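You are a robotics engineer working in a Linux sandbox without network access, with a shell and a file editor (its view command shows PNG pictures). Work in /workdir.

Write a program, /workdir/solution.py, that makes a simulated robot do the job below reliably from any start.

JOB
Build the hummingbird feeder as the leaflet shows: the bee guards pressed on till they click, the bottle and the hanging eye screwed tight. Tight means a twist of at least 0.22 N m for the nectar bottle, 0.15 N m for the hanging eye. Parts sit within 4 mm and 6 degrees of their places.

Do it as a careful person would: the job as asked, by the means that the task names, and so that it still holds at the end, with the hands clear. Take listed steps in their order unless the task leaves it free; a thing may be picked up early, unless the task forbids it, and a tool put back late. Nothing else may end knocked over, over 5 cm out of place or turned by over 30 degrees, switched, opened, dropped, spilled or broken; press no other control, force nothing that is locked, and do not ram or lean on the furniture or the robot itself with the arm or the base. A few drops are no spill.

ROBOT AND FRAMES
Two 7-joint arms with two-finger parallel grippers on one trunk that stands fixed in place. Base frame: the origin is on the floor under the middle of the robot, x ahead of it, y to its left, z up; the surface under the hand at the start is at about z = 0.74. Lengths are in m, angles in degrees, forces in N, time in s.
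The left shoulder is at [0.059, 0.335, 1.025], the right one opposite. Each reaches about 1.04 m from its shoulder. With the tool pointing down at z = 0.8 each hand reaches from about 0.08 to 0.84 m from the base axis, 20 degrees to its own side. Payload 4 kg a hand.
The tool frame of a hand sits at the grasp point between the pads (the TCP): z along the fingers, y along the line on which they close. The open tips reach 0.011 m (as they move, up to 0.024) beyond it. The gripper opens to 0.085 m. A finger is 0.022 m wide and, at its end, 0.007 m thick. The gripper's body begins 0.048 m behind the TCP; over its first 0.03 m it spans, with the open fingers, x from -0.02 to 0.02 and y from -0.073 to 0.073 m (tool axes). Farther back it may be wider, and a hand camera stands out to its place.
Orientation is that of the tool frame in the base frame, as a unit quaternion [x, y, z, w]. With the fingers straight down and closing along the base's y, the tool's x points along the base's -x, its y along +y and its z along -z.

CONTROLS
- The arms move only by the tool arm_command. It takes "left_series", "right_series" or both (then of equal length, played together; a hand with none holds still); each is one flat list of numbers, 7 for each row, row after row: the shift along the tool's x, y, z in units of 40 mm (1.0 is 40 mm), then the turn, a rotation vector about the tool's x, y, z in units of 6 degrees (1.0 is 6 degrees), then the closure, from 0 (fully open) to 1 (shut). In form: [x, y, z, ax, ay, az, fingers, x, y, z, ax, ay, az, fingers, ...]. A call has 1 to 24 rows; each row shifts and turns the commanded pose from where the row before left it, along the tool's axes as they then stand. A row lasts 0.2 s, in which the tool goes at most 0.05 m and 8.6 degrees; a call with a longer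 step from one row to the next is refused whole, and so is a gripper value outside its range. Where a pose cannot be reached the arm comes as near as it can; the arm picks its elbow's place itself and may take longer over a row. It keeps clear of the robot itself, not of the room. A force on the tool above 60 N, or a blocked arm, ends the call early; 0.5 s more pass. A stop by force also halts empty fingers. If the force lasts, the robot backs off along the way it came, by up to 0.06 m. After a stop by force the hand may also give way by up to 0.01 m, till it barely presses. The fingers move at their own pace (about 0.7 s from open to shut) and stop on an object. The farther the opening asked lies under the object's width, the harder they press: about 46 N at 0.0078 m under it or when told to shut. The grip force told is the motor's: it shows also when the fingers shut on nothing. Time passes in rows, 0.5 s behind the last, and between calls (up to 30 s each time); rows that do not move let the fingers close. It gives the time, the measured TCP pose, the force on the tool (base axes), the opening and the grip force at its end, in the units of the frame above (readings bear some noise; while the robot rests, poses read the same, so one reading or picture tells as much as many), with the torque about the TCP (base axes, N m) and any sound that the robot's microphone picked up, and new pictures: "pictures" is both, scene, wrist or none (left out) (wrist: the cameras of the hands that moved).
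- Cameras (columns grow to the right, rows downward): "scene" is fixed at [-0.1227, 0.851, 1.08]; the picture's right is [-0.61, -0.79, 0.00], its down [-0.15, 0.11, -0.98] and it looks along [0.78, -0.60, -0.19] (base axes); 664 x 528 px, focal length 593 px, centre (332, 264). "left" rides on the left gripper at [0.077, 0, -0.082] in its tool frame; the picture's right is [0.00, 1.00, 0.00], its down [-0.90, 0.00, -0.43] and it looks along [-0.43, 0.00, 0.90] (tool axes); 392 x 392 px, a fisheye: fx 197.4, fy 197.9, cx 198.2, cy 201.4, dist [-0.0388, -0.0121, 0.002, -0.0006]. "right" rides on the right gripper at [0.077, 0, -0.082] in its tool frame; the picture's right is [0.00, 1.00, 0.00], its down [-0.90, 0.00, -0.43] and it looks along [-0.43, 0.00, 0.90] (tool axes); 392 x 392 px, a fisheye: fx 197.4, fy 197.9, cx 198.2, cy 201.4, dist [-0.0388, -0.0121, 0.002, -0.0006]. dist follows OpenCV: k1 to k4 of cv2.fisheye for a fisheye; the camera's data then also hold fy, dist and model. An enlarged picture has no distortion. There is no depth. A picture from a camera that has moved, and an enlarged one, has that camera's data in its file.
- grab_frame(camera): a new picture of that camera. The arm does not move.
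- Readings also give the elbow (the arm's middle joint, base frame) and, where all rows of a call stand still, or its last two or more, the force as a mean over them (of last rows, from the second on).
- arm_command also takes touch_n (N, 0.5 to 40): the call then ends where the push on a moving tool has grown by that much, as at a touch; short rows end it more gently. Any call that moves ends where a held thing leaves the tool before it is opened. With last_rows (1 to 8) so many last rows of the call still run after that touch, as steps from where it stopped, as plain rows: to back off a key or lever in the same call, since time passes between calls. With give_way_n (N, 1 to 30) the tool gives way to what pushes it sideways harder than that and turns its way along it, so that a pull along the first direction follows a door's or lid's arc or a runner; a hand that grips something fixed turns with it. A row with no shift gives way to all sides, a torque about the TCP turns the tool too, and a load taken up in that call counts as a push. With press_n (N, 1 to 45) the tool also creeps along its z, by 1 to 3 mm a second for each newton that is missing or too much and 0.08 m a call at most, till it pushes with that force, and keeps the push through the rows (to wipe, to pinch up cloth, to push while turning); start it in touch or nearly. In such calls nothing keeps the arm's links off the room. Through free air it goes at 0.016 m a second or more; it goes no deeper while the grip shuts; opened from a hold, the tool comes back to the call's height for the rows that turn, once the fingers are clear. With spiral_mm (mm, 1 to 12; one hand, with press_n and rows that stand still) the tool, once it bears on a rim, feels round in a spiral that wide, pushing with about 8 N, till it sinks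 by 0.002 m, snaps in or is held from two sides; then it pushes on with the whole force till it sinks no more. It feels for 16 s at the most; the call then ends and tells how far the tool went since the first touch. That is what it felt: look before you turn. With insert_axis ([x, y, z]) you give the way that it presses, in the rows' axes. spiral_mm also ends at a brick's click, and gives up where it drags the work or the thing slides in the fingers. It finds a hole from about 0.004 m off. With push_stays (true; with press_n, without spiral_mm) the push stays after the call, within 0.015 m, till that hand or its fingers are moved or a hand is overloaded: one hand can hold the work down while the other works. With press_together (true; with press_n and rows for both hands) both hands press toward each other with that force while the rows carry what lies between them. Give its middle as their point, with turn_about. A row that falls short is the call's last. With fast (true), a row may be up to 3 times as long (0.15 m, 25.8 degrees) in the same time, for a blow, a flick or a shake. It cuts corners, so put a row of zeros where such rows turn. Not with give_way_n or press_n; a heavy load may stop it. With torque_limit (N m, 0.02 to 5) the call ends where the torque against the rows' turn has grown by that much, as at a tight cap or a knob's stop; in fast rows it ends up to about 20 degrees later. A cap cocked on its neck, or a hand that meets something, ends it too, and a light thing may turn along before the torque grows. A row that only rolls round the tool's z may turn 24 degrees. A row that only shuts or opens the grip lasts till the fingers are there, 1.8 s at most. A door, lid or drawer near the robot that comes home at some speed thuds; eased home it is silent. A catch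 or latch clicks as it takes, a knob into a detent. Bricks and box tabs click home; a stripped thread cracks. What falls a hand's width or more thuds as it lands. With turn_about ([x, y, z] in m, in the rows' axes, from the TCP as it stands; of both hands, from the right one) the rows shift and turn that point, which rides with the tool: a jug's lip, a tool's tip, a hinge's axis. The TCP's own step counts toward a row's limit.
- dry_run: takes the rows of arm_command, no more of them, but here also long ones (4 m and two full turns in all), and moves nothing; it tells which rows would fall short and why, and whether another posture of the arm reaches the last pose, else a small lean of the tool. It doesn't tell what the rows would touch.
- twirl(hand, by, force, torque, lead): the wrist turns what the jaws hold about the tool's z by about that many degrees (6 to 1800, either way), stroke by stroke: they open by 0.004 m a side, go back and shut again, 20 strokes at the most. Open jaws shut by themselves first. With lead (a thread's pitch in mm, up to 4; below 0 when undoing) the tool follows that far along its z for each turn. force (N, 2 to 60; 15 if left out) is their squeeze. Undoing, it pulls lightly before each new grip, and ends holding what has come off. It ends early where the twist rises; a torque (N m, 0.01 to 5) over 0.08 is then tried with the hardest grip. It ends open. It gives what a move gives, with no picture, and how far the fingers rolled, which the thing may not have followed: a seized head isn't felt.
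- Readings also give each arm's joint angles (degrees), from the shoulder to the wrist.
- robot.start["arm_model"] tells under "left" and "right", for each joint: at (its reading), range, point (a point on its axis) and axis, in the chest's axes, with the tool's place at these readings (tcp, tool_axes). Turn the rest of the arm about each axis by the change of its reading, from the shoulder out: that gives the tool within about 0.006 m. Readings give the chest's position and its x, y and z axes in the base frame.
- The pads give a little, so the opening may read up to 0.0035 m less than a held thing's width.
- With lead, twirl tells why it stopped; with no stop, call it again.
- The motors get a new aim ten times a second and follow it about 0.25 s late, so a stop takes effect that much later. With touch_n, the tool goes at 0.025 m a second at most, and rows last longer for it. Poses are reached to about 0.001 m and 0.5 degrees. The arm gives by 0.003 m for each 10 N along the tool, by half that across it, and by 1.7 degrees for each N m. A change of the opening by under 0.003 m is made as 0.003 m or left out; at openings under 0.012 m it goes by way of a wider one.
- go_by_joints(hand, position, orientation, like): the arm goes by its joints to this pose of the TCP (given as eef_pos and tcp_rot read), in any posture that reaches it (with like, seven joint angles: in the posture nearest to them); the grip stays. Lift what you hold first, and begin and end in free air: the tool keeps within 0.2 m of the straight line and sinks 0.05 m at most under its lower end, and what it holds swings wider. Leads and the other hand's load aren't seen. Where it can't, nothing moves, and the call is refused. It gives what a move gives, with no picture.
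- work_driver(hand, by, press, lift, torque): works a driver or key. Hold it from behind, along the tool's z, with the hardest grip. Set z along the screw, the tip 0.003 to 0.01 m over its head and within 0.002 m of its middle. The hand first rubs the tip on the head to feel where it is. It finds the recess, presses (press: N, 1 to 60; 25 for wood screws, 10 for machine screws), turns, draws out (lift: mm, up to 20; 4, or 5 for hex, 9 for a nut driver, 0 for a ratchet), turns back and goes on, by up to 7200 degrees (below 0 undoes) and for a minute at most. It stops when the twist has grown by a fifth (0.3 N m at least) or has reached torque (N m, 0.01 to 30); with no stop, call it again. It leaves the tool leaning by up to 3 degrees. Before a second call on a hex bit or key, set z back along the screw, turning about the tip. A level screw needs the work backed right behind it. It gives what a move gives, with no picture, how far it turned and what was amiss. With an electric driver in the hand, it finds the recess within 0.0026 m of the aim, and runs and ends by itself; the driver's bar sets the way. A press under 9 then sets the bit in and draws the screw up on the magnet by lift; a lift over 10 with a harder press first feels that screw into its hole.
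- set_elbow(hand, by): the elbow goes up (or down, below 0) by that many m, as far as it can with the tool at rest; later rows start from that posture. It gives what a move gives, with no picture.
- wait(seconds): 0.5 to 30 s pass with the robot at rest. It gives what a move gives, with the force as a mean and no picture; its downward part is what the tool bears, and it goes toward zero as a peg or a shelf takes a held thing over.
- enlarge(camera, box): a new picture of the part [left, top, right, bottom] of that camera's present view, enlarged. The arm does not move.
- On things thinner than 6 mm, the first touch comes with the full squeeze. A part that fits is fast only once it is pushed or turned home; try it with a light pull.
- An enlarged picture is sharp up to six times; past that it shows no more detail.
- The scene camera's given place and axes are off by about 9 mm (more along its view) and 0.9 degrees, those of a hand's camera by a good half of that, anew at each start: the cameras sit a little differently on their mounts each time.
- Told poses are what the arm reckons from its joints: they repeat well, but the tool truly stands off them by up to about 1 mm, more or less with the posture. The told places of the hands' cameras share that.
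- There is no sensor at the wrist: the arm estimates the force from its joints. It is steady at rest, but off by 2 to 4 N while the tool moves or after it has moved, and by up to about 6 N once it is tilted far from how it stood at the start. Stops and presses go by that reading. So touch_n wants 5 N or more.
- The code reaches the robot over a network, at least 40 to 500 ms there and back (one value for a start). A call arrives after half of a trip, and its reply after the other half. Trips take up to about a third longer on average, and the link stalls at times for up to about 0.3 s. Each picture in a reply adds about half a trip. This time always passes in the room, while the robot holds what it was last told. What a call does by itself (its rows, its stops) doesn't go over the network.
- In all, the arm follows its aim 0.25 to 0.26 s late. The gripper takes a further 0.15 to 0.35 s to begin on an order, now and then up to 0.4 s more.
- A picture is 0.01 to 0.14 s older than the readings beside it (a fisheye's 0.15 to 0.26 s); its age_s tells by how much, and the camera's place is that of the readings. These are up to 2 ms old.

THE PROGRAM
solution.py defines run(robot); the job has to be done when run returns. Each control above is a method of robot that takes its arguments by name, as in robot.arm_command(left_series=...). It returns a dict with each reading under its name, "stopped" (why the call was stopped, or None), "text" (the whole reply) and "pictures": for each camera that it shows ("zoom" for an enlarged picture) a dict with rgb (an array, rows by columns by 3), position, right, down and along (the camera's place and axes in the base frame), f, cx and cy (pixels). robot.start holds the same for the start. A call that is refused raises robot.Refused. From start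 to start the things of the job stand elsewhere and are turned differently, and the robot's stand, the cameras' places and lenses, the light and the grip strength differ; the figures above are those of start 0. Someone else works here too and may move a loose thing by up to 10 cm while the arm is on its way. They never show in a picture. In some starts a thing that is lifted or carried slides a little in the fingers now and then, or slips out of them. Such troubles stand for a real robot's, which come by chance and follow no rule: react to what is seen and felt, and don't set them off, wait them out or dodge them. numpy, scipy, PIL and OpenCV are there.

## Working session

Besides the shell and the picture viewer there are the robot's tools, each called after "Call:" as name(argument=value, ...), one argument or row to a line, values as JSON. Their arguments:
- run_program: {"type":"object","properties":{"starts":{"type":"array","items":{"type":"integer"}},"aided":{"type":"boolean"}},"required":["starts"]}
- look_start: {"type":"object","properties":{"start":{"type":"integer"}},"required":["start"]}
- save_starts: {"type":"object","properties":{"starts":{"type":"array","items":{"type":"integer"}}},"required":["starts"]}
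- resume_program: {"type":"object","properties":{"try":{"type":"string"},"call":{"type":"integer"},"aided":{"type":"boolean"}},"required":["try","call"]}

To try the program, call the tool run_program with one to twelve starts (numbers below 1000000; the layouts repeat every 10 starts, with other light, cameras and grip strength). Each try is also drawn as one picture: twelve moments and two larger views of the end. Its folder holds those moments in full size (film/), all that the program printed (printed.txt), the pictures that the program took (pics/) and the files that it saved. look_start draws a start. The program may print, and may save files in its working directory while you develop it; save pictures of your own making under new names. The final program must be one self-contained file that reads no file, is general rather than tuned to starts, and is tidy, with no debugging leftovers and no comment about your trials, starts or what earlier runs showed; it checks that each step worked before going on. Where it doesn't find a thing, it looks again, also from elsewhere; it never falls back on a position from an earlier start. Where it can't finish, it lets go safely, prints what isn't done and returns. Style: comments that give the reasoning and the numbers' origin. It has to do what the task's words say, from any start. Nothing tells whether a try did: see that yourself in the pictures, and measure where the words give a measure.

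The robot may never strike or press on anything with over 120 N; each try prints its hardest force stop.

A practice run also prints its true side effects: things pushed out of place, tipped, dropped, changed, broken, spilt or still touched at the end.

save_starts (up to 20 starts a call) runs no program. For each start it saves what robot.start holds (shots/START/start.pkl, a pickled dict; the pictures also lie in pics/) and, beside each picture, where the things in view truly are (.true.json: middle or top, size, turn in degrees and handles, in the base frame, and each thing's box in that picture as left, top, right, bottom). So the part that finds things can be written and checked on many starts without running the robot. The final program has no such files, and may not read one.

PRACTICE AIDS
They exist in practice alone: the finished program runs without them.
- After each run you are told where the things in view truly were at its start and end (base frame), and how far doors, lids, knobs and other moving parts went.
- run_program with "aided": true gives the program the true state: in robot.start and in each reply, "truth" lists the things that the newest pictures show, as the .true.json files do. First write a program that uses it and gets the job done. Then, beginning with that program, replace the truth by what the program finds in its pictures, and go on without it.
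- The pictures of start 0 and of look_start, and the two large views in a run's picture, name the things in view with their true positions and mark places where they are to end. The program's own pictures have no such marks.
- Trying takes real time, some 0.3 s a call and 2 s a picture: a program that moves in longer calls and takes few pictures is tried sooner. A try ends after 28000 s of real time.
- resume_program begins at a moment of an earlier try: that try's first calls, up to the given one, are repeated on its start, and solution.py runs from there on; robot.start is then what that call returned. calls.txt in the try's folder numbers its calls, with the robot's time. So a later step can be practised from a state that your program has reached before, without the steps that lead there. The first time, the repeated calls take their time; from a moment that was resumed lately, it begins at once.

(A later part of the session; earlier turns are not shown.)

```bash
cd /workdir; cat src/3_vision.py
```

```text
# ------------------------------------------------------------------ vision

class View:
    """One picture of a hand camera, with the camera's corrected place."""

    def __init__(self, picture, tool, opening, mount):
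        self.picture, self.tool, self.opening = picture, tool, opening
        self.size = np.array(picture['rgb'].shape[1::-1])
        self.focal = np.array([picture['f'], picture.get('fy', picture['f'])])
        self.middle = np.array([picture['cx'], picture['cy']])
        self.lens = picture['dist'] if picture.get('model') == 'fisheye' else None
        self.mount(mount)
        self.smooth = cv2.GaussianBlur(picture['rgb'].astype(np.float32), (0, 0), 0.8)
        # Ratios of the channels hardly change in the hand's shadow. The 4 keeps noise in the dark small.
        log = np.log(self.smooth + 4)
        self.redness = log[..., 0] - log[..., 1]
        self.yellowness = log[..., 1] - log[..., 2]
        self.tints = {}

    def mount(self, error):
        """Corrects the told place of the camera by a shift and a turn in the tool's axes."""
        told = np.array([self.picture[name] for name in ('right', 'down', 'along')])
        self.eye = self.picture['position'] + self.tool.R @ error[:3]
        self.axes = told @ spin(self.tool.R @ error[3:]).T

    @cached_property
    def hidden(self):
        """Mask of what the hand covers, and of the dark corners round a fisheye picture."""
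        mask = self.paint([box(*ranges) for ranges in hand_boxes(self.opening)], self.tool, 1)
        if self.lens is not None:
            columns, rows = np.meshgrid(*map(np.arange, self.size))
            mask[np.hypot(columns - self.middle[0], rows - self.middle[1]) > 1.03 * self.focal[0]] = 1
        return mask

    def project(self, points):
        d = (np.asarray(points) - self.eye) @ self.axes.T
        if self.lens is None:
            return d[..., :2] / np.maximum(d[..., 2:], 0.005) * self.focal + self.middle
        side = np.linalg.norm(d[..., :2], axis=-1, keepdims=True) + 1e-12
        angle = np.arctan2(side, d[..., 2:])
        bent = angle * np.polyval([*self.lens[::-1], 1], angle ** 2)
        return d[..., :2] / side * bent * self.focal + self.middle

    def meet(self, pixel, height):
        """Where the ray through that pixel reaches that height."""
        flat = (np.asarray(pixel, float) - self.middle) / self.focal
        if self.lens is not None:
            flat = cv2.fisheye.undistortPoints(flat.reshape(1, 1, 2), np.eye(3), np.array(self.lens))[0, 0]
        ray = flat @ self.axes[:2] + self.axes[2]
        return self.eye + ray * (height - self.eye[2]) / min(ray[2], -1e-3)

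    def scale(self, point):
        """Pixels per metre at that point."""
        step = self.project([point, point + self.axes[0] * MM, point + self.axes[1] * MM])
        return float(np.linalg.norm(step[1:] - step[0], axis=1).mean() / MM)

    def tint(self, colour):
        """How well each pixel fits that colour: about 0 on wood, about 1 on the part."""
        if colour not in self.tints:
            # (redness, yellowness): wood (0.21, 0.48), white (0.05, 0.1), red (over 0.8, 0.05),
            # yellow and brass (0.3, over 1), green (under -0.2, 0.4), the bottle's wall (0.3, 0.15).
            a, b, rgb = self.redness, self.yellowness, self.smooth
            tint = {
                'red': lambda: (a - 0.4 * b - 0.15) / 0.5,
                'yellow': lambda: (b + 1.5 * np.minimum(a, 0) - 0.58) / 0.5,
                'green': lambda: (0.15 - a) / 0.35,
                'white': lambda: (0.44 - np.hypot(a - 0.05, b - 0.08)) / 0.3 * ramp(rgb[..., 2], 25, 45),
                'black': lambda: np.log(100 / (rgb[..., 0] + 8)) / 0.7,
                'clear': lambda: (0.42 - b) / 0.2,
                'wood': lambda: (0.24 - np.hypot(a - 0.22, (b - 0.52) * 0.8)) / 0.1,
                'shade': lambda: np.log(rgb @ [0.5, 1, 1] + 50) / 0.1,
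            }[colour]().astype(np.float32)
            self.tints[colour] = tint if colour in ('shade', 'black') else np.clip(tint, -0.2, 1.6)
        return self.tints[colour]

    def patches(self, colour):
        """Masks of the connected patches that are clearly of that colour."""
        a, b = self.redness, self.yellowness
        mask = {
            'red': lambda: self.tint('red') > 0.7,
            'yellow': lambda: self.tint('yellow') > 0.5,
            'green': lambda: (a < -0.02) & (b > 0.25),
            'white': lambda: (self.tint('white') > 0.85) & (a < 0.15) & (self.smooth[..., 0] > 60),
            'black': lambda: (self.tint('black') > 0.6) & (np.abs(a) < 0.25) & (b < 0.36),
            'clear': lambda: (b < 0.3) & (a > 0.14) & (a < 0.7),
        }[colour]() & (self.hidden == 0)
        mask = mask.astype(np.uint8)
        if colour == 'clear':   # the blurred rim of every red thing has this colour too
            mask = cv2.morphologyEx(mask, cv2.MORPH_OPEN, np.ones((4, 4), np.uint8))
        count, labels, stats, _ = cv2.connectedComponentsWithStats(cv2.dilate(mask, np.ones((3, 3), np.uint8)))
        return [(labels == k) & (mask > 0) for k in range(1, count) if stats[k, cv2.CC_STAT_AREA] >= 45]

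    def paint(self, solids, pose, grow=0):
        """Mask of the solids at that pose, grown by so many pixels."""
        mask = np.zeros(self.size[::-1], np.uint8)
        for solid in solids:
            hull = cv2.convexHull(np.clip(self.project(pose(solid)) * 16, -1e5, 1e5).astype(np.int32))
            cv2.fillConvexPoly(mask, hull, 1, shift=4)
        return cv2.dilate(mask, np.ones((2 * grow + 1,) * 2, np.uint8)) if grow else mask

    def hide(self, shape, pose):
        """Leaves a part in the fingers out of all later searches in this picture."""
        own = np.any([self.tint(colour) > 0.3 for colour in shape.solids], axis=0)
        self.hidden |= cv2.dilate(self.paint(shape.pieces, pose, 3) & own, np.ones((5, 5), np.uint8))

    def sees(self, pixels):
        """Whether these pixels lie in the picture and are not hidden by the hand."""
        inside = np.all((pixels > 2) & (pixels < self.size - 3), axis=-1)
        return inside & (pick(self.hidden, pixels) == 0)


def pick(image, pixels):
    """The image's values at the nearest pixels."""
    column = np.clip(np.rint(pixels[..., 0]).astype(int), 0, image.shape[1] - 1)
    row = np.clip(np.rint(pixels[..., 1]).astype(int), 0, image.shape[0] - 1)
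    return image[row, column]


@dataclass
class Contour:
    colour: str
    points: np.ndarray     # in the part's frame
    pixels: np.ndarray
    normals: np.ndarray    # in the picture, pointing out of the part

    def __getitem__(self, keep):
        return Contour(self.colour, self.points[keep], self.pixels[keep], self.normals[keep])


def outline(view, shape, pose, spacing=4.0):
    """The visible silhouette of each colour of the shape, and its creases, as points about so many pixels apart."""
    groups = [(colour, solids, True) for colour, solids in shape.solids.items()]
    if shape.creases:
        groups.append(('shade', [lathe([(r, z)], (x, y), 32) for x, y, z, r in shape.creases], False))
    contours = []
    for colour, solids, merge in groups:
        ends = []
        for solid in solids:
            order = cv2.convexHull(view.project(pose(solid)).astype(np.float32), returnPoints=False)[:, 0]
            ends.append(np.stack([solid[order], solid[np.roll(order, -1)]], axis=1))
        ends = np.concatenate(ends)
        sides = np.diff(view.project(pose(ends)), axis=1)[:, 0]
        length = np.clip(np.linalg.norm(sides, axis=1), 1e-6, 500)
        run = np.cumsum(length)
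        along = np.arange(spacing / 2, run[-1], spacing)
        side = np.searchsorted(run, along)
        share = ((run[side] - along) / length[side])[:, None]
        points = ends[side, 0] * share + ends[side, 1] * (1 - share)
        normals = sides[side, ::-1] * [1, -1] / length[side, None]
        contour = Contour(colour, points, view.project(pose(points)), normals)
        keep = view.sees(contour.pixels)
        if merge and len(solids) > 1:
            keep &= pick(view.paint(solids, pose), contour.pixels + 1.6 * normals) == 0
        if keep.any():
            contours.append(contour[keep])
    return contours


def drop(view, contour, pixels, gap):
    """How clearly the contour's colour ends at these pixels, from 0 to 1; a crease counts either way round."""
    tint, step = view.tint(contour.colour), gap * contour.normals[:, None]
    change = pick(tint, pixels - step) - pick(tint, pixels + step)
    return np.clip(np.abs(change) if contour.colour == 'shade' else change, 0, 1)


def slide(view, contours, reach):
    """The shift in the picture, up to so many pixels, at which the contours fit best, and how well."""
    every = max(1, sum(len(c.pixels) for c in contours) // 150)
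    thin = [c[::every] for c in contours]
    shift = np.zeros(2)
    while True:   # from coarse to fine
        gap = max(1.2, reach / 10)
        steps = np.arange(-int(reach / gap), int(reach / gap) + 1) * gap
        shifts = np.stack(np.meshgrid(steps, steps), axis=-1).reshape(-1, 2)
        score = np.concatenate([drop(view, c, c.pixels[:, None] + shift + shifts, max(gap, 1.5)) for c in thin]).mean(0)
        best = np.argmax(score - 0.02 * np.linalg.norm(shifts, axis=1) / max(reach, 1))
        shift, reach = shift + shifts[best], 2 * gap
        if gap < 1.6:
            return shift, score[best]


def find_edges(view, contour, reach):
    """For each contour point: how far along its normal the nearest clear edge lies, and how clear it is."""
    steps = np.arange(-np.ceil(reach) - 2, np.ceil(reach) + 3)
    where = (contour.pixels[:, None] + steps[:, None] * contour.normals[:, None]).astype(np.float32)
    profile = cv2.remap(view.tint(contour.colour), where[..., 0], where[..., 1], cv2.INTER_LINEAR,
                        borderMode=cv2.BORDER_REPLICATE)
    fall, steps = profile[:, :-2] - profile[:, 2:], steps[1:-1]
    if contour.colour == 'shade':
        fall = np.abs(fall)
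    peak = (fall[:, 1:-1] >= fall[:, :-2]) & (fall[:, 1:-1] >= fall[:, 2:])
    merit = peak * np.sqrt(np.maximum(fall[:, 1:-1], 0)) * np.exp(-0.5 * (steps[1:-1] / reach) ** 2)
    best = 1 + np.argmax(merit, axis=1)
    left, top, right = (fall[np.arange(len(fall)), best + k] for k in (-1, 0, 1))
    offset = steps[best] + np.clip(0.5 * (right - left) / np.maximum(2 * top - left - right, 1e-3), -1, 1)
    return offset, ramp(top, 0.12, 0.45) * (top >= np.maximum(left, right))


@dataclass
class Edges:
    """Edges found in one view, with the points of the shape that they belong to."""
    view: View
    points: np.ndarray
    pixels: np.ndarray
    normals: np.ndarray
    weight: np.ndarray

    def miss(self, pose):
        """Pixels by which each edge lies outside the shape at that pose."""
        return np.sum((self.pixels - self.view.project(pose(self.points))) * self.normals, axis=1)


def gather(view, contours, found):
    """Joins the contours with the (offset, weight) found for each."""
    return Edges(view, np.concatenate([c.points for c in contours]),
                 np.concatenate([c.pixels + offset[:, None] * c.normals for c, (offset, _) in zip(contours, found)]),
                 np.concatenate([c.normals for c in contours]), np.concatenate([weight for _, weight in found]))


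def settle(miss, weight, spread, start, tolerance):
    """Robust least squares: the values near zero, within their spreads, for which miss(values) is least.

    Neighbouring edge points err together, so all of them count as 25 readings good to half a pixel.
    """
    values, free = np.array(start, float), np.flatnonzero(spread)
    base = miss(values)
    slopes = np.stack([(miss(values + 0.01 * spread * (np.arange(len(spread)) == k)) - base) / 0.01
                       for k in free], axis=1)
    change = np.zeros(len(free))
    for round_ in range(5):
        left = base + slopes @ change
        trust = weight / (1 + (left / (tolerance * (3 if round_ < 2 else 1))) ** 2) ** 2 * 100 / len(weight)
        change = np.linalg.solve(slopes.T @ (slopes * trust[:, None]) + np.eye(len(free)),
                                 -slopes.T @ (base * trust) - values[free] / spread[free])
    values[free] += change * spread[free]
    return values


@dataclass
class Fit:
    pose: Pose
    support: float = 0.0   # share of the visible outline on which an edge was found
    seen: int = 0          # points of the outline that are in view
    edges: Edges = None


def fit(view, shape, guess, reach, turns=(0,), spread=None):
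    """Fits the shape to the picture, up to reach from the guess and trying these turns about the vertical.

    spread tells how freely it may shift and turn (base axes). By default it keeps its height and lean.
    """
    if spread is None:
        spread = [0.02, 0.02, 0, 0, 0, 15 if shape.period or guess.lean > 20 else 0]
    spread = np.append(spread, 0.7)   # last: pixels by which blur fattens the whole outline
    scale = view.scale(guess(shape.middle))
    tried = []
    for turn in turns:
        pose = guess.turned(UP * turn, guess(shape.middle))
        contours = outline(view, shape, pose, 6.0)
        if contours:
            tried.append((*slide(view, contours, reach * scale), pose, contours))
    if not tried:
        return Fit(guess)
    shift, _, start, contours = max(tried, key=lambda entry: entry[1])
    edges = gather(view, contours, [(c.normals @ shift, np.ones(len(c.pixels))) for c in contours])
    values = np.zeros(7)
    # A part that may turn can be off by some degrees yet, which moves its far ends most.
    first = 2.5 + (0.07 * np.ptp(edges.pixels, axis=0).max() / 2 if spread[3:6].any() else 0)
    for search in (None, first, (first + 2) / 2, 2.0):
        if search:
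            contours = outline(view, shape, start.nudged(values))
            if not contours:
                return Fit(guess)
            edges = gather(view, contours, [find_edges(view, c, search) for c in contours])
        values = settle(lambda v: edges.miss(start.nudged(v)) - v[6], edges.weight, spread, values,
                        search / 2 if search else 100)
    pose = start.nudged(values)
    close = np.abs(edges.miss(pose) - values[6]) < max(1.2, 0.35 * MM * scale)
    return Fit(pose, float(np.mean(close * edges.weight)), len(close), edges)


def calibrate(sightings, pose, mount):
    """The camera's mount error and the part's pose that explain the edges in all views of one upright part."""
    # The mounts are off by some 5 mm and half a degree; the part stands on the table.
    spread = np.array([0.006] * 3 + [0.7] * 3 + [0.02, 0.02, 0, 0, 0, 10, 0.7])

    def miss(values):
        for edges in sightings:
            edges.view.mount(values[:6])
        return np.concatenate([edges.miss(pose.nudged(values[6:12])) - values[12] for edges in sightings])

    weight = np.concatenate([edges.weight for edges in sightings]) * len(sightings)
    values = np.append(mount, np.zeros(7))
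    for tolerance in (100, 3, 1):
        values = settle(miss, weight, spread, values, tolerance)
    return values[:6], pose.nudged(values[6:12]), float(np.median(np.abs(miss(values))))
```

```bash
cd /workdir; cat src/4_room.py
```

```text
# ------------------------------------------------------ parts on the table

@dataclass(frozen=True)
class Grip:
    """One way to hold a part, in mm."""
    at: float           # height on the part's axis at which the pads bear
    depth: float        # how far under that point their lowest corner goes
    width: float        # the opening on the part
    wide: float         # the opening that goes round it
    tight: float        # the opening asked to hold it
    aside: float = 0    # a ring is taken by its wall, this far from its axis
    first: float = 0    # the camera stands at this angle to the part's x ...
    step: float = 15    # ... plus a multiple of this
    tilts: tuple = (28, 36, 20, 10, 0)   # best first: at 28 the camera looks straight down on the part's place
    banks: tuple = (0,)   # the hand may lean this far sideways round a lying part, to reach farther
    give: float = 4     # the opening may read this much under the width, as the pads or the part give


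@dataclass(frozen=True)
class Fitting:
    """How a part goes on the feeder, in mm; the heights are those of its foot over the table."""
    spigot: Shape       # what it goes over
    top: float          # the top of that
    entered: float      # under this height it has gone over it, and does not stand on its rim
    seat: float
    clear: float        # it is measured at this height ...
    short: float        # ... and this far short of its place, so that the camera sees both
    release: float      # the opening that lets go of it without touching its neighbours
    pace: float = 4     # it is lowered by this much a row; a narrow hole wants time to centre it


@dataclass(eq=False)
class Kind:
    name: str
    shape: Shape
    colour: str         # the patch of colour by which it is found
    count: int
    leans: tuple        # the leans at which it comes to rest, the likeliest first
    fitting: Fitting = None
    upright: Grip = None
    lying: tuple = ()     # best first
    anchor: Grip = None   # holds the whole feeder by it, from the side
    carry: Grip = None    # takes the place of the upright grip for a move across the table

    def face(self, pose):
        """What can be seen of it from above at that pose."""
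        return CAP if self.shape is BOTTLE and pose.lean < 20 else self.shape


# Hollow plastic and rubber are squeezed by 2 to 3 mm, solid parts as hard as the hand can.
BASE_KIND = Kind('feeder base', BASE, 'red', 1, (0,), anchor=Grip(46, 5, 26, 34, 20, tilts=(20, 10, 28, 36)))
RING_KIND = Kind('perch ring', RING, 'green', 1, (0,), Fitting(POSTS, 30, 12, 8, 62, 0, 20),
                 Grip(8, 5, 7.6, 22, 0, 97.8, 18, 36, (0, 10, 20, 28)))
# Taken by its wall the gasket stays round, but it hugs the inner finger until the neck strips it off.
GASKET_KIND = Kind('gasket', GASKET, 'black', 1, (0,), Fitting(NECK, 50, 56, 30, 64, 30, 23),
                   Grip(6, 4.8, 10.5, 20, 4.5, 13.9, tilts=(0,)), carry=Grip(6, 3.3, 39.8, 50, 17, tilts=(0,), give=23))
FLOWER_KIND = Kind('flower', FLOWER, 'white', 5, (0, 180, 60), Fitting(POST, 54, 34, 30, 63, 22, 38),
                   Grip(12, 8, 31, 45, 28, 0, 18, 36), (Grip(12, 8, 31, 45, 28),))
GUARD_KIND = Kind('bee guard', GUARD, 'yellow', 5, (0, 90, 155), Fitting(POST, 54, 48.5, 44.5, 63, 22, 25, 2.5),
                  Grip(9, 6.3, 15.2, 30, 0), (Grip(11, 6.5, 15.2, 30, 0),),
                  Grip(6.2, 4.2, 15.2, 28, 0, tilts=(70, 60)))
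BOTTLE_KIND = Kind('nectar bottle', BOTTLE, 'clear', 1, (90, 0), Fitting(NECK, 50, 46, 36, 70, 50, 72),
                   Grip(100, 10, 58, 78, 0, tilts=(0,)),
                   (Grip(80, 17, 58, 80, 0), Grip(80, 9, 58, 74, 0, banks=(0, 20, -20))),
                   Grip(48, 4.4, 58, 78, 0, tilts=(80, 70, 60)))
MOAT_KIND = Kind('ant moat', MOAT, 'red', 1, (0, 180, 85), Fitting(STUD, 181, 155, 151, 190, 40, 70),
                 Grip(15, 10, 53, 70, 50), (Grip(13, 10, 53, 70, 50),))
EYE_KIND = Kind('hanging eye', EYE, 'yellow', 1, (105, 0), Fitting(STUD, 181, 177, 171, 190, 20, 42, 2.5),
                Grip(28, 10, 5.2, 24, 0, 0, 90, 180, (0,)),
                (Grip(28, 4.6, 29.9, 48, 26), Grip(4.6, 2, 21.2, 29, 0, banks=(22, -22))))
KINDS = [BOTTLE_KIND, BASE_KIND, RING_KIND, MOAT_KIND, EYE_KIND, GUARD_KIND, FLOWER_KIND, GASKET_KIND]


@dataclass(eq=False)
class Part:
    kind: Kind
    pose: Pose
    sharpness: float = 0   # pixels per metre in the picture that gave its pose
    seat: Pose = None      # its pose on the base, once it is there
    wound: float = 0       # how far it has been screwed on
    done: bool = False     # checked, and clicked or tight if it has to be

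    @property
    def middle(self):
        return self.pose(self.kind.shape.middle)

    @property
    def points(self):
        return self.pose(self.kind.shape.corners)

    @property
    def floor(self):
        return self.points[:, 2].min()


def identify(view, kind, pixel, floor, reach, best=Fit(None)):
    """Fits that kind of part round that pixel, in whichever of its resting poses suits best."""
    shape = kind.shape
    for lean in kind.leans:
        if best.support > 0.75:
            break
        guess = shape.resting(view.meet(pixel, shape.resting(UP, floor, lean)(shape.middle)[2]), floor, lean)
        found = fit(view, kind.face(guess), guess, reach, range(0, 360, 15) if lean % 180 else shape.turns)
        if found.support > best.support + 0.08:   # an unlikelier pose has to be clearly better
            best = found
    return best


class Room:
    """The table as the cameras saw it: its top, the leaflet and the parts."""
    CELL, CORNER, CELLS = 0.0025, np.array([0.25, -0.7]), np.array([380, 660])

    def __init__(self):
        self.forget()

    def forget(self):
        self.parts = []
        self.wood = np.zeros(self.CELLS // 4, bool)
        self.paper = np.zeros(self.CELLS // 4, bool)
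        self.top = np.zeros(self.CELLS, np.uint8)
        self.fixed = np.full(self.CELLS, TABLE, np.float32)

    def loose(self, kind=None):
        return [part for part in self.parts if part.seat is None and kind in (None, part.kind)]

    def mounted(self, *kinds):
        return [part for part in self.parts if part.seat is not None and part.kind in kinds]

    def wants(self, kind):
        return sum(part.done for part in self.mounted(kind)) < kind.count

    def one(self, kind):
        """The best-seen part of that kind, if there is any."""
        found = [part for part in self.parts if part.kind is kind]
        return max(found, key=lambda part: (part.seat is not None, part.sharpness), default=None)

    def cells(self, points):
        index = np.clip(((points[..., :2] - self.CORNER) / self.CELL).astype(int), 0, self.CELLS - 1)
        return index[..., 0], index[..., 1]

    def grid(self, every):
        """The middles of squares that many cells wide, on the table."""
        xs, ys = (self.CORNER[k] + self.CELL * every * (np.arange(self.CELLS[k] // every) + 0.5) for k in (0, 1))
        return np.stack(np.meshgrid(xs, ys, [TABLE], indexing='ij'), axis=-1)[:, :, 0]

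    def chart(self, view):
        """Adds a view from high up to the map of the table top and the leaflet."""
        pixels = view.project(self.grid(4))
        seen = view.sees(pixels)
        self.wood |= seen & (pick(view.tint('wood'), pixels) > 0.5)
        self.paper |= seen & (pick(view.tint('white'), pixels) > 0.7) & (pick(view.smooth[..., 1], pixels) > 100)
        solid = cv2.morphologyEx(self.wood.astype(np.uint8), cv2.MORPH_OPEN, np.ones((3, 3), np.uint8))
        top = np.zeros_like(solid)
        if solid.any():
            cv2.fillConvexPoly(top, cv2.convexHull(cv2.findNonZero(solid)), 1)
        # The leaflet is the one white thing wider than 19 cm. It is 0.26 m high and leans back at 60 to 65 degrees.
        paper = cv2.morphologyEx((self.paper & ~self.wood).astype(np.uint8), cv2.MORPH_CLOSE, np.ones((3, 3), np.uint8))
        paper = np.maximum.accumulate(cv2.morphologyEx(paper & top, cv2.MORPH_OPEN, np.ones((3, 19), np.uint8)), axis=0)
        height = np.minimum(2.2 * 4 * self.CELL * np.cumsum(paper, axis=0), 0.28)
        self.fixed = (TABLE + np.kron(height, np.ones((4, 4)))).astype(np.float32)
        self.top = np.kron(top, np.ones((4, 4), np.uint8))

    def relief(self, margin, parts):
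        """Height of the leaflet and of these parts over each cell, spread sideways by the margin."""
        heights = self.fixed.copy()
        solids = [part.pose(solid) for part in parts for solid in part.kind.shape.pieces]
        for solid in sorted(solids, key=lambda corners: corners[:, 2].max()):
            hull = cv2.convexHull(((solid[:, 1::-1] - self.CORNER[::-1]) / self.CELL * 8 - 4).astype(np.int32))
            cv2.fillConvexPoly(heights, hull, float(solid[:, 2].max()) + 2 * MM, shift=3)
        width = 2 * int(round(margin / self.CELL)) + 1
        return cv2.dilate(heights, cv2.getStructuringElement(cv2.MORPH_ELLIPSE, (width, width)))

    def headroom(self, relief, points):
        """How far the points stay above the relief."""
        return float((points[:, 2] - relief[self.cells(points)]).min())

    def others(self, *parts):
        return [part for part in self.parts if part not in parts]

    def move_base(self, pose):
        self.one(BASE_KIND).pose = pose
        for part in self.parts:
            if part.seat is not None:
                part.pose = pose @ part.seat

    def notice(self, view, held=None):
        """Brings the list of loose parts up to date from that view."""
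        wood = view.tint('wood') > 0.5
        bare = wood & (view.tint('black') < 0)
        for part in self.loose():
            scale = view.scale(part.middle)
            if part is not held and scale > 600 and view.sees(view.project(part.points)).all():
                if bare[view.paint(part.kind.shape.pieces, part.pose, int(0.006 * scale)) > 0].mean() > 0.96:
                    self.parts.remove(part)   # it is no longer where it was
        for colour in dict.fromkeys(kind.colour for kind in KINDS):
            for patch in view.patches(colour):
                if not self.explains(view, patch, colour, held):
                    self.add(self.recognise(view, patch, colour, wood), held)

    def explains(self, view, patch, colour, held):
        """Whether a known part covers the patch, and another look at it would tell nothing new."""
        pixel = np.argwhere(patch).mean(axis=0)[::-1]
        for part in self.parts:
            scale, shape = view.scale(part.middle), part.kind.shape
            if np.linalg.norm(view.project(part.middle) - pixel) > 1.5 * shape.radius * scale:
                continue
            sharper = part.kind.colour == colour and part.seat is None and scale > 1.4 * part.sharpness
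            if (part is held or not sharper) and (colour in shape.solids or part.kind is BOTTLE_KIND):
                if view.paint(shape.pieces, part.pose, 1 + int(3 * MM * scale))[patch].mean() > 0.85:
                    return True
        return False

    def recognise(self, view, patch, colour, wood):
        """The part that shows as that patch, if any."""
        hull = cv2.convexHull(cv2.findNonZero(patch.astype(np.uint8)))
        filled = cv2.fillConvexPoly(np.zeros(patch.shape, np.uint8), hull, 1)
        pixel = np.argwhere(filled).mean(axis=0)[::-1]
        base, floor = self.one(BASE_KIND), TABLE
        if base and colour in ('white', 'yellow', 'black'):
            if apart(view.meet(pixel, TABLE + DECK + 0.006), base.pose.p) < DECK_RADIUS:
                floor += DECK
        place = view.meet(pixel, floor + 0.01)
        scale = view.scale(place)
        # Wood round the patch tells a part from its picture on the leaflet and from things on the floor.
        border = (cv2.dilate(filled, np.ones((11, 11), np.uint8)) > filled) & (view.hidden == 0)
        if floor == TABLE and (not border.any() or wood[border].mean() < 0.25 or self.fixed[self.cells(place)] > 0.8):
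            return None
        best, best_score = None, 0.33
        for kind in KINDS:
            # Under 14 pixels across, a guard cannot be told from the eye's nut.
            if kind.colour != colour or 2 * kind.shape.radius * scale < 14 or scale < 280:
                continue
            nominal = view.paint(kind.shape.pieces, kind.shape.resting(place, floor, kind.leans[0])).sum()
            if not 0.4 < filled.sum() / max(nominal, 1) < 2.6:
                continue
            found = identify(view, kind, pixel, floor, 0.3 * kind.shape.radius + 0.002)
            if found.pose and view.sees(view.project(found.pose(kind.shape.corners))).mean() > 0.7:
                covered = view.paint(kind.shape.pieces, found.pose, 1)[patch].mean()
                coloured = np.mean(view.tint(colour)[view.paint(kind.shape.solids[colour], found.pose) > 0] > 0.35)
                score = found.support * covered ** 2 * min(1, coloured / 0.7) ** 2
                if score > best_score:
                    best, best_score = Part(kind, found.pose, scale), score
        return best

    def add(self, new, held):
        """Enters a sighting, as the part that was known at that place if there is one."""
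        if new is None or len(self.mounted(new.kind)) == new.kind.count:
            return
        for part in self.parts:
            near = max(0.015, 0.6 * new.kind.shape.radius)
            if part.kind is new.kind and apart(part.middle, new.middle) < near:
                better = new.sharpness > 0.7 * part.sharpness or apart(part.middle, new.middle) > 0.008
                if better and part.seat is None and part is not held:
                    part.pose, part.sharpness = new.pose, new.sharpness
                return
        self.parts.append(new)
```

```bash
cd /workdir; cat src/5_arm.py src/6_plan.py
```

```text
# -------------------------------------------------------------------- arms

class Link:
    """Passes calls to the robot and keeps its latest readings and the sounds heard."""

    def __init__(self, robot):
        self.robot, self.readings, self.sounds = robot, robot.start, ''

    def call(self, control, **arguments):
        try:
            reply = getattr(self.robot, control)(**arguments)
        except self.robot.Refused as refusal:
            raise Trouble(f'{control} was refused: {refusal}') from None
        if 'clock' in reply:
            self.readings = reply
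        self.sounds += ''.join(line for line in reply['text'].splitlines() if line.startswith('heard'))
        return reply


class Arm:
    """One arm with its hand and camera."""
    UPPER_ARM, FOREARM, HAND = 0.4208, 0.3144, 0.3095   # between the joints of robot.start['arm_model']
    FULL_OPENING = 0.0855

    def __init__(self, link, name):
        self.link, self.name = link, name
        self.side = 1 if name == 'left' else -1
        self.shoulder = np.array([0.059, 0.335 * self.side, 1.025])
        self.goal = self.pose        # rows are steps from the commanded pose, so it is reckoned along
        self.asked = self.FULL_OPENING
        self.load = self.hold = None   # the part in the fingers, and its pose in the tool's frame
        self.grasp = None              # how the fingers are set round a part, until they are clear of it again
        self.mount = np.zeros(6)
        self.fisheye = View(link.readings['pictures'][name], self.pose, self.opening, self.mount)

    def read(self, name):
        return np.array(self.link.readings[f'{self.name}_{name}'], float)

    @property
    def pose(self):
        return Pose(self.read('eef_pos'), Rotation.from_quat(self.read('tcp_rot')).as_matrix())

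    @property
    def opening(self):
        return float(self.read('opening'))

    @property
    def wrist(self):
        """The angle of the last joint."""
        return self.read('joint angles')[6]

    def holds(self, grip):
        """Whether the fingers press on something as wide as that grip."""
        return self.read('finger_force') > 4 and -grip.give < self.opening / MM - grip.width < 3

    def cloud(self):
        """Points on the hand and on its load, in the tool's frame."""
        points = hand_points(round(max(self.opening, self.asked) / MM))
        return np.vstack([points, self.hold(self.load.kind.shape.corners)]) if self.load else points

    def heading(self, point):
        return azimuth(point - self.shoulder)

    def posture(self, pose):
        """With the elbow up: the wrist's place and its three joint angles, counted as on the left arm."""
        wrist = pose.p - self.HAND * pose.axis
        span = np.linalg.norm(wrist - self.shoulder)
        bend = np.arccos(min(1, max(-1, (self.FOREARM ** 2 + span ** 2 - self.UPPER_ARM ** 2)
                                    / (2 * self.FOREARM * span))))
        pitch = np.degrees(np.arccos((wrist[2] - self.shoulder[2]) / span) + bend)
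        M = spin((0, -pitch, 0)) @ spin(-UP * self.heading(wrist)) @ pose.R * [-1, -1, 1]
        j6 = np.copysign(np.degrees(np.arccos(min(1, max(-1, M[2, 2])))), M[0, 2])
        # In a straight wrist only the sum of joints 5 and 7 counts.
        j5 = np.degrees(np.arctan(M[1, 2] / (M[0, 2] or 1e-9))) * min(1, abs(j6) / 20)
        twist = np.degrees(np.arctan2(M[1, 0] - M[0, 1], M[0, 0] + M[1, 1]))
        return wrist, j5, j6, nearest(twist - j5, 0)

    def strain(self, *poses):
        """0 if all poses are easy, 1 at the edge of what the arm can do, infinite beyond it."""
        ease = 1
        for pose in poses:
            wrist, j5, j6, j7 = self.posture(pose)
            span = np.linalg.norm(wrist - self.shoulder)
            # The arm is straight at 0.735 m, joints 6 and 7 end at 117 and 175, and the trunk has to be cleared.
            ease = min(ease, (0.722 - span) / 0.08, (span - 0.3) / 0.06, (110 - abs(j6)) / 25,
                       (160 - max(abs(j7), abs(j5 + j7))) / 70,
                       (np.hypot(*wrist[:2]) - 0.29) / 0.06, (self.side * wrist[1] + 0.25) / 0.1)
            if ease < 0:
                return np.inf
        return 1 - ease

    def between(self, start, end):
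        """Poses a row apart from start to end, rolling the way that the wrist can go."""
        ends = []
        for pose in (start, end):
            wrist, j5, _, j7 = self.posture(pose)
            lean = swing(-UP, pose.axis)
            roll = nearest(azimuth((spin(-lean) @ pose.R)[:, 0]), self.heading(wrist) - j5 - j7)
            ends.append(np.array([*pose.p, *lean[:2], roll]))
        change = ends[1] - ends[0]
        count = int(max(np.linalg.norm(change[:3]) / 0.042, np.linalg.norm(change[3:]) / 7.5)) + 1
        return [Pose(x[:3], spin((x[3], x[4], 0)) @ aim(x[5])) for x in np.linspace(*ends, count + 1)]

    def rows(self, poses, step=0.048, turn=8.4):
        """The rows, each a shift and a turn, that lead from the commanded pose through these."""
        rows = []
        for start, end in zip([self.goal, *poses], poses):
            move = start.inverse() @ end
            vector = turn_of(move.R)
            count = int(max(np.linalg.norm(move.p) / step, np.linalg.norm(vector) / turn)) + 1
            rows += [np.append(spin(-vector * k / count) @ move.p, vector) / count for k in range(count)]
        return rows

    def series(self, rows):
        closure = 1 - self.asked / self.FULL_OPENING
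        units = [0.04] * 3 + [6] * 3
        return {f'{self.name}_series': [round(float(x), 6) for row in rows for x in (*(row / units), closure)]}

    def reaches(self, poses):
        """Whether the arm, from its present posture, can follow these poses."""
        every = len(poses) // 22 + 1
        rows = self.rows(poses[::-every][::-1], 4, 360)
        return 'fall short' not in self.link.call('dry_run', **self.series(rows))['text']

    def play(self, rows, **options):
        """Plays the rows, and tells whether the touch asked for ended them."""
        for first in range(0, len(rows), 24):
            start, some = self.goal, rows[first:first + 24]
            reply = self.link.call('arm_command', **self.series(some), **options)
            for row in some:
                self.goal = self.goal @ Pose(row[:3], spin(row[3:]))
            if reply['stopped'] and "on the row's line" in reply['stopped']:
                line = self.goal.p - start.p
                self.goal = Pose(start.p + line * (line @ (self.pose.p - start.p)) / (line @ line), self.goal.R)
                return True
            if reply['stopped'] or 'out of reach' in reply['text']:
                self.goal = self.pose
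                raise Trouble(reply['stopped'] or f'the {self.name} hand fell short')
        return False

    def glide(self, *poses, step=0.048):
        """Moves through free air. The next move makes up for the error that friction leaves in this one."""
        self.play(self.rows(poses, step) + [np.zeros(6)])
        if not self.goal.near(self.pose, 0.008, 4):
            self.relax()
            raise Trouble(f'the {self.name} hand was held up')
        self.goal = self.pose

    def feel(self, end, slack, step=0.0049):
        """Goes to the pose until it touches something, and tells whether it came within the slack of it.

        The force estimate is off by up to 4 N on the move, so a touch that comes too early is tried twice.
        """
        line = end.p - self.goal.p
        for _ in range(2):
            self.play(self.rows([end], step), touch_n=6)
            if (end.p - self.pose.p) @ line < slack * np.linalg.norm(line):
                return True
        return False

    def push(self, shift):
        """Shifts the commanded pose; against something firm the arm gives, by about 1 mm for 1.4 N."""
        self.play(self.rows([self.goal + shift]))

    def relax(self):
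        """Takes all force off the tool, so that it does not jump when the fingers open."""
        self.play(self.rows([self.pose]))

    def roll(self, by, advance, rate=23):
        """Turns about the tool's z, by so much a row at the most, and advances along it meanwhile."""
        count = int(abs(by) / rate) + 1
        self.play([np.array([0, 0, advance, 0, 0, by]) / count] * count)

    def grip(self, opening):
        self.asked = opening
        self.play([np.zeros(6)])

    def jump(self, pose):
        """Goes to the pose by the joints, into the posture with the elbow up."""
        wrist, j5, j6, j7 = self.posture(pose)
        like = [-self.side * self.heading(wrist), 30, 0, 90, self.side * j5, j6, self.side * j7]
        reply = self.link.call('go_by_joints', hand=self.name, position=pose.p.tolist(), like=[float(x) for x in like],
                               orientation=Rotation.from_matrix(pose.R).as_quat().tolist())
        self.goal = self.pose if reply['stopped'] else pose
        if reply['stopped']:
            raise Trouble(reply['stopped'])

    def viewpoint(self, point, side, tilt, distance):
        """The tool's pose from which the camera looks straight at the point."""
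        R = aim(side, tilt)
        return Pose(point - R @ (np.array([0.077, 0, -0.082]) + distance * np.array([-0.43, 0, 0.9])), R)

    def picture(self, box=None):
        """A new view from this hand: the whole fisheye picture, or that box of it enlarged."""
        if box is None:
            picture = self.link.call('grab_frame', camera=self.name)['pictures'][self.name]
        else:
            picture = self.link.call('enlarge', camera=self.name, box=[int(x) for x in box])['pictures']['zoom']
        return View(picture, self.pose, self.opening, self.mount)

    def look(self, point, radius):
        """A view of that ball, enlarged if it lies within 50 degrees of the lens's axis."""
        self.fisheye.mount(self.mount)
        point = (self.fisheye.tool @ self.pose.inverse())(point)
        pixel, half = self.fisheye.project(point), max(radius * self.fisheye.scale(point), 28)
        if np.linalg.norm(pixel - self.fisheye.middle) + 1.2 * half > 170:
            return self.picture()
        return self.picture(np.rint([*(pixel - half), *(pixel + half)]))


# ---------------------------------------------------------------- planning

HOVER = 0.06   # from this far over a grasp, the camera sees the part between the open fingers


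@dataclass
class Grasp:
    arm: Arm
    part: Part
    grip: Grip
    tool: Pose
    cost: float
    style: tuple = ()    # grasps of one style differ only by a turn about the part's axis
    goal: Pose = None    # where the part goes from there ...
    seat: Pose = None    # ... and, if that is on the feeder, the same in the base's frame

    @cached_property
    def hold(self):
        return self.tool.inverse() @ self.part.pose

    @property
    def tilt(self):
        return round(float(np.degrees(np.arctan2(self.tool.R[2, 0], -self.tool.R[2, 2]))))


def pads_at(contact, side, tilt, depth, width):
    """The tool's pose that centres the pads on the contact point, with their lowest corner so far under it."""
    R, slope, sign = aim(side, tilt), np.tan(np.radians(max(abs(tilt), 0.01))), np.copysign(1, tilt)
    # At the height of the contact a pad, 22 mm wide, reaches this far behind and ahead of its corner.
    behind = depth * slope
    ahead = min(depth / slope, 0.022 * np.hypot(1, slope) - behind)
    corner = contact - UP * depth - level(side) * sign * (ahead - behind) / 2
    return Pose(corner + R @ [0.011 * sign, 0, -fingertip(width)], R)


def reach(tilt):
    """How far from its shoulder a hand works at ease on the table: 0.66 m, and more as its fingers tilt outward."""
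    return 0.66 + Arm.HAND * np.sin(np.radians(tilt))


def withdrawn(tool, kind):
    """Where the fingers are clear of that kind of part: straight up, or back along themselves if they lie flat."""
    return tool + (UP * 0.04 if tool.lean > 140 else -tool.axis * (0.035 + kind.shape.radius / 2))


class Planner:
    """Chooses grasps, places and ways that the arms can reach and that keep clear of everything."""

    def __init__(self, room, fitter, helper):
        self.room, self.fitter, self.helper = room, fitter, helper   # the fitter is the arm that mounts the parts
        self.random, self.doubt = np.random.default_rng(0), 0

    def whim(self):
        """A random cost that grows with each failure, so that the next try goes about it differently."""
        return min(0.3 * self.doubt, 1.2) * self.random.random()

    def crowding(self, *parts):
        """A function that tells the cost of how near the hand comes to things other than these parts."""
        tiers = [(cost, self.room.relief(margin, self.room.others(*parts)))
                 for margin, cost in ((0.012, 0), (0.005, 0.25), (0.0025, 1))]

        def cost(opening, *tools):
            points = np.vstack([tool(hand_points(opening)) for tool in tools])
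            return next((cost for cost, relief in tiers if self.room.headroom(relief, points) > 0), np.inf)
        return cost

    def route(self, arm, end):
        """Poses that lead straight up, in an arch over everything on the way, and straight down to the end."""
        poses, cloud = arm.between(arm.goal, end), arm.cloud()
        # The margin exceeds half the step between the poses. The floor clears a lying bottle that was not seen.
        relief = np.maximum(self.room.relief(0.028, self.room.others(arm.load)), TABLE + 0.046)
        heights = np.array([pose.p[2] + max(0, 0.014 - self.room.headroom(relief, pose(cloud))) for pose in poses])
        for _ in range(len(poses) ** 2):
            heights[1:-1] = np.maximum(heights[1:-1], (heights[:-2] + heights[2:]) / 2)
        poses = [Pose(pose.p * FLAT + UP * height, pose.R) for pose, height in zip(poses, heights)]
        return poses + [end] * int(heights[-1] > end.p[2] + MM)

    def raised(self, arm, pose):
        """The pose, raised as far as needed to keep the hand well clear."""
        relief = self.room.relief(0.03, self.room.others(arm.load))
        return pose + UP * max(0, 0.02 - self.room.headroom(relief, pose(arm.cloud())))

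    def vantage(self, arm, point, distance):
        """An easy pose from which to look down on the point."""
        poses = [self.raised(arm, arm.viewpoint(point, arm.heading(point) + side, tilt, distance))
                 for side in (0, -40, 40) for tilt in (25, 5, 45)]
        return min(poses, key=lambda pose: arm.strain(pose) + self.whim())

    def grasps(self, arm, part, more_tilts):
        pose, floor = part.pose, part.floor
        if pose.lean < 20:
            grip = part.kind.carry if more_tilts and part.kind.carry else part.kind.upright
            grips, sides, tilts = [grip], pose.yaw + grip.first + np.arange(0, 360, grip.step), grip.tilts + more_tilts
        else:
            # The fingers close across the axis and lean so that they end up leaning as much the other way.
            grips, tilts = part.kind.lying, (45, 57, 35, 20, 0, -15, -30)
            sides = azimuth(pose.axis) + np.arange(0, 360, 180 if pose.lean < 170 else 30)
        for grip, (k, side), (rank, tilt) in product(grips, enumerate(sides), enumerate(tilts)):
            # A ring is taken by its left and right wall in turn, which keeps the perch's spokes out of the way.
            contact = pose(UP * grip.at * MM) - (-1) ** k * grip.aside * MM * level(side - 90)
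            square = pads_at(contact, side, tilt, min(grip.depth * MM, contact[2] - floor - MM), grip.width * MM)
            for bank in grip.banks:
                tool = square.turned(level(side) * bank, contact)
                elsewhere = not arm.goal.near(tool + UP * HOVER, 0.02, 10)
                cost = (0.15 * rank + grips.index(grip) + abs(bank) / 5 + arm.strain(tool, tool + UP * (HOVER + 0.01))
                        + elsewhere * (0.4 + self.whim()))
                if cost < np.inf:
                    yield Grasp(arm, part, grip, tool, cost, (tilt, bank, k % 2, grip))

    def choose(self, arms, parts, onward, more_tilts=()):
        """The best grasp of one of these parts, counting the cost of the best goal that onward() gives for it."""
        options = [grasp for arm in arms for part in parts for grasp in self.grasps(arm, part, more_tilts)]
        crowding = {part: self.crowding(part) for part in parts}
        own = {part: self.room.relief(0.003, [part]) for part in parts}
        best, ahead = None, {}
        for grasp in sorted(options, key=lambda grasp: grasp.cost):
            if best and grasp.cost > best.cost:
                break
            points = hand_points(grasp.grip.wide)
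            if self.room.headroom(own[grasp.part], grasp.tool(points[points[:, 2] < -0.047])) < 0:
                continue
            grasp.cost += crowding[grasp.part](grasp.grip.wide, grasp.tool)
            style = (grasp.arm, grasp.style)
            if grasp.cost < np.inf and style not in ahead:
                ahead[style] = onward(grasp, crowding[grasp.part], best.cost - grasp.cost if best else np.inf)
            grasp.cost += ahead.get(style, 0)
            if grasp.cost < (best.cost if best else np.inf):
                best = grasp
        return best if best and onward(best, crowding[best.part]) < np.inf else None

    def next_move(self, parts):
        """Takes one of the parts to the feeder, or else to where that can be done."""
        upright = [part for part in parts if part.pose.lean < 20]
        return self.choose([self.fitter], upright, self.onto_feeder) or self.relocation(parts)

    def relocation(self, parts):
        """Takes one of the parts to a free place, with either hand and leaning far out if need be."""
        for part in sorted(parts, key=lambda part: apart(part.middle, self.fitter.shoulder) + 0.3 * self.whim()):
            grasp = self.choose([self.fitter, self.helper], [part], self.onto_table, (32, 45, 55))
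            if grasp:
                return grasp
        return None

    def in_place(self, parts):
        return self.choose([self.fitter], parts, lambda *_: 0)

    def berth(self, distance=0.64):
        """Where the feeder stands once it is drawn to within that distance of the fitter's shoulder."""
        place = self.room.one(BASE_KIND).pose.p
        return place - level(self.fitter.heading(place)) * max(0, apart(place, self.fitter.shoulder) - distance)

    def off_berth(self, points):
        """How far the points lie outside the ring, where the feeder stands or is to stand."""
        places = np.linspace(self.room.one(BASE_KIND).pose.p, self.berth(), 4)
        return np.linalg.norm((points[:, None] - places) * FLAT, axis=-1).min(axis=1) - RING_RADIUS

    def in_berth(self, part):
        # The bottle can be taken from one direction only, and then wants room for a finger.
        return part.floor < TABLE + 0.005 and self.off_berth(part.points).min() < (0.03 if part.kind is BOTTLE_KIND else 0.01)

    def free_seats(self, kind):
        """The places on the base that still want a part of that kind."""
        places = [POST_CIRCLE * level(72 * k) for k in range(5)] if kind.count == 5 else [np.zeros(3)]
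        return [Pose(place + UP * kind.fitting.seat * MM) for place in places
                if all(apart(place, part.seat.p) > 0.02 for part in self.room.mounted(kind))]

    def onto_feeder(self, grasp, crowding, limit=np.inf):
        """Gives the grasp its best seat, and tells the cost of that if it is under the limit."""
        arm, kind, base = grasp.arm, grasp.part.kind, self.room.one(BASE_KIND).pose
        fitting, best = kind.fitting, limit
        low, high = (UP * (height - fitting.seat) * MM for height in (fitting.entered - 4, fitting.clear + 10))
        for place in self.free_seats(kind):
            # Spokes go in line with the posts, and a petal points outward; the other parts may face any way.
            for turn in range(0, 360, 72 if kind.shape.period == 72 else 15):
                seat = Pose(place.p, spin(UP * turn))
                tool = base @ seat @ grasp.hold.inverse()
                cost = arm.strain(tool + low, tool + high) + self.whim()
                if cost < best:
                    cost += crowding(fitting.release, tool + low)
                if cost < best:
                    best, grasp.seat, grasp.goal = cost, seat, base @ seat
        return best if best < limit else np.inf

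    def spots(self, arm, part):
        """The best free places on the table for that part, each with its cost."""
        room, radius = self.room, np.linalg.norm(part.kind.shape.corners * FLAT, axis=1).max()
        places = room.grid(12).reshape(-1, 3)
        gap, edge = (cv2.distanceTransform(np.uint8(mask), cv2.DIST_L2, 5)[room.cells(places)] * room.CELL - radius
                     for mask in (room.relief(0, room.others(part)) < TABLE + MM, room.top))
        from_fitter, from_helper, from_part = (np.linalg.norm((places - point) * FLAT, axis=1)
                                               for point in (self.fitter.shoulder, self.helper.shoulder, part.middle))
        good = ((gap > 0.015) & (edge > 0.04) & (self.off_berth(places) > radius + 0.04)
                & (from_fitter < reach(part.kind.upright.tilts[0] if part.pose.lean < 20 else 40)))
        tall = part.kind.shape.middle[2]   # a tall part is in the way of the hand farther off
        cost = (np.abs(from_fitter - 0.56) / 0.25 + from_part / 0.6
                + ramp(-gap, -0.06 - tall, -0.015) * (1 + 25 * tall) + ramp(-edge, -0.11, -0.04))
        if arm is self.fitter:   # the little space that both hands reach is kept free for handing parts over
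            cost += 0.5 * (from_helper < 0.7) + np.maximum(from_fitter - 0.62, 0) / 0.1
        else:
            cost += np.maximum(from_helper - 0.62, 0) / 0.1
        spots = []
        for entry in sorted(zip(cost[good], places[good]), key=lambda entry: entry[0]):
            if len(spots) < 24 and all(apart(entry[1], place) > 0.045 for _, place in spots):
                spots.append(entry)
        return spots

    def righting(self, grip, pose, crowding):
        """The cost of standing a part up that lies at that pose. The helper would have to do it on the spot."""
        side, tilt = azimuth(-pose.axis), 45 if pose.lean < 95 else 57
        before = pads_at(pose(UP * grip.at * MM), side, tilt, grip.depth * MM, grip.width * MM)
        after = Pose(pose.p * FLAT + UP * TABLE, spin(swing(pose.axis, UP)) @ pose.R) @ pose.inverse() @ before
        for extra, arm, tools in ((0, self.fitter, [before]), (1, self.helper, [before, after])):
            cost = arm.strain(before + UP * HOVER, *tools)
            if cost < np.inf:
                return extra + cost + crowding(grip.wide, *tools)
        return np.inf

    def onto_table(self, grasp, crowding, limit=np.inf):
        """Gives the grasp a goal on the table from which the fitter can go on, and tells the cost of that."""
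        arm, part, best = grasp.arm, grasp.part, limit
        shape, axis = part.kind.shape, part.pose.axis
        lean = np.degrees(np.arctan2(-axis @ level(grasp.tool.yaw), axis[2]))
        lean = np.copysign(180, grasp.tilt) if abs(lean) > 170 else lean
        # A part on its head is righted in two goes. One that cannot be righted is laid so that it can be.
        ways = [(0, lean if abs(lean) < 110 else np.copysign(100, lean))] + [(4, 0)] * int(20 < abs(lean) < 170)
        stances = [(cost, shape.lying_as(aim(side, grasp.tilt - turn) @ grasp.hold.R, np.zeros(3), TABLE))
                   for cost, turn in ways for side in range(0, 360, 20)]
        stances = [(cost, goal, goal @ grasp.hold.inverse()) for cost, goal in stances]
        stances = [entry for entry in stances if entry[2](hand_points(grasp.grip.wide))[:, 2].min() > TABLE]
        near = self.room.relief(0.01, self.room.others(part))
        for (place_cost, place), (way_cost, goal, tool) in product(self.spots(arm, part), stances):
            goal, tool, cost = goal + place * FLAT, tool + place * FLAT, place_cost + way_cost + self.whim()
            if goal.lean < 20 and apart(place, self.fitter.shoulder) > reach(part.kind.upright.tilts[0]):
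                continue
            if cost < best:
                cost += arm.strain(tool, tool + UP * HOVER, withdrawn(tool, part.kind))
            if cost < best and goal.lean > 20:
                cost += self.righting(part.kind.lying[0], goal, crowding)
            if cost < best:
                cost += crowding(grasp.grip.wide, tool, withdrawn(tool, part.kind))
            if cost < best and self.room.headroom(near, goal(shape.corners)) > -MM:
                best, grasp.seat, grasp.goal = cost, None, goal
        return best if best < limit else np.inf

    def anchor(self, arm, kind):
        """The best grasp of a mounted part of that kind by which to hold the whole feeder."""
        grip, centre, options = kind.anchor, self.room.one(BASE_KIND).pose.p, []
        for part in self.room.mounted(kind):
            contact, crowding = part.pose(UP * grip.at * MM), self.crowding(part)
            sides = [azimuth(centre - contact)] if kind.count > 1 else arm.heading(centre) + np.arange(-60, 61, 12)
            for side, (rank, tilt) in product(sides, enumerate(grip.tilts)):
                tool = pads_at(contact, side, tilt, grip.depth * MM, grip.width * MM)
                tools = (tool, withdrawn(tool, kind))
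                cost = (0.5 * rank + abs(nearest(side - arm.heading(centre), 0)) / 90 + arm.strain(*tools)
                        + crowding(grip.wide, *tools) + self.whim())
                options.append(Grasp(arm, part, grip, tool, cost))
        best = min(options, key=lambda grasp: grasp.cost)
        return best if best.cost < np.inf else None
```

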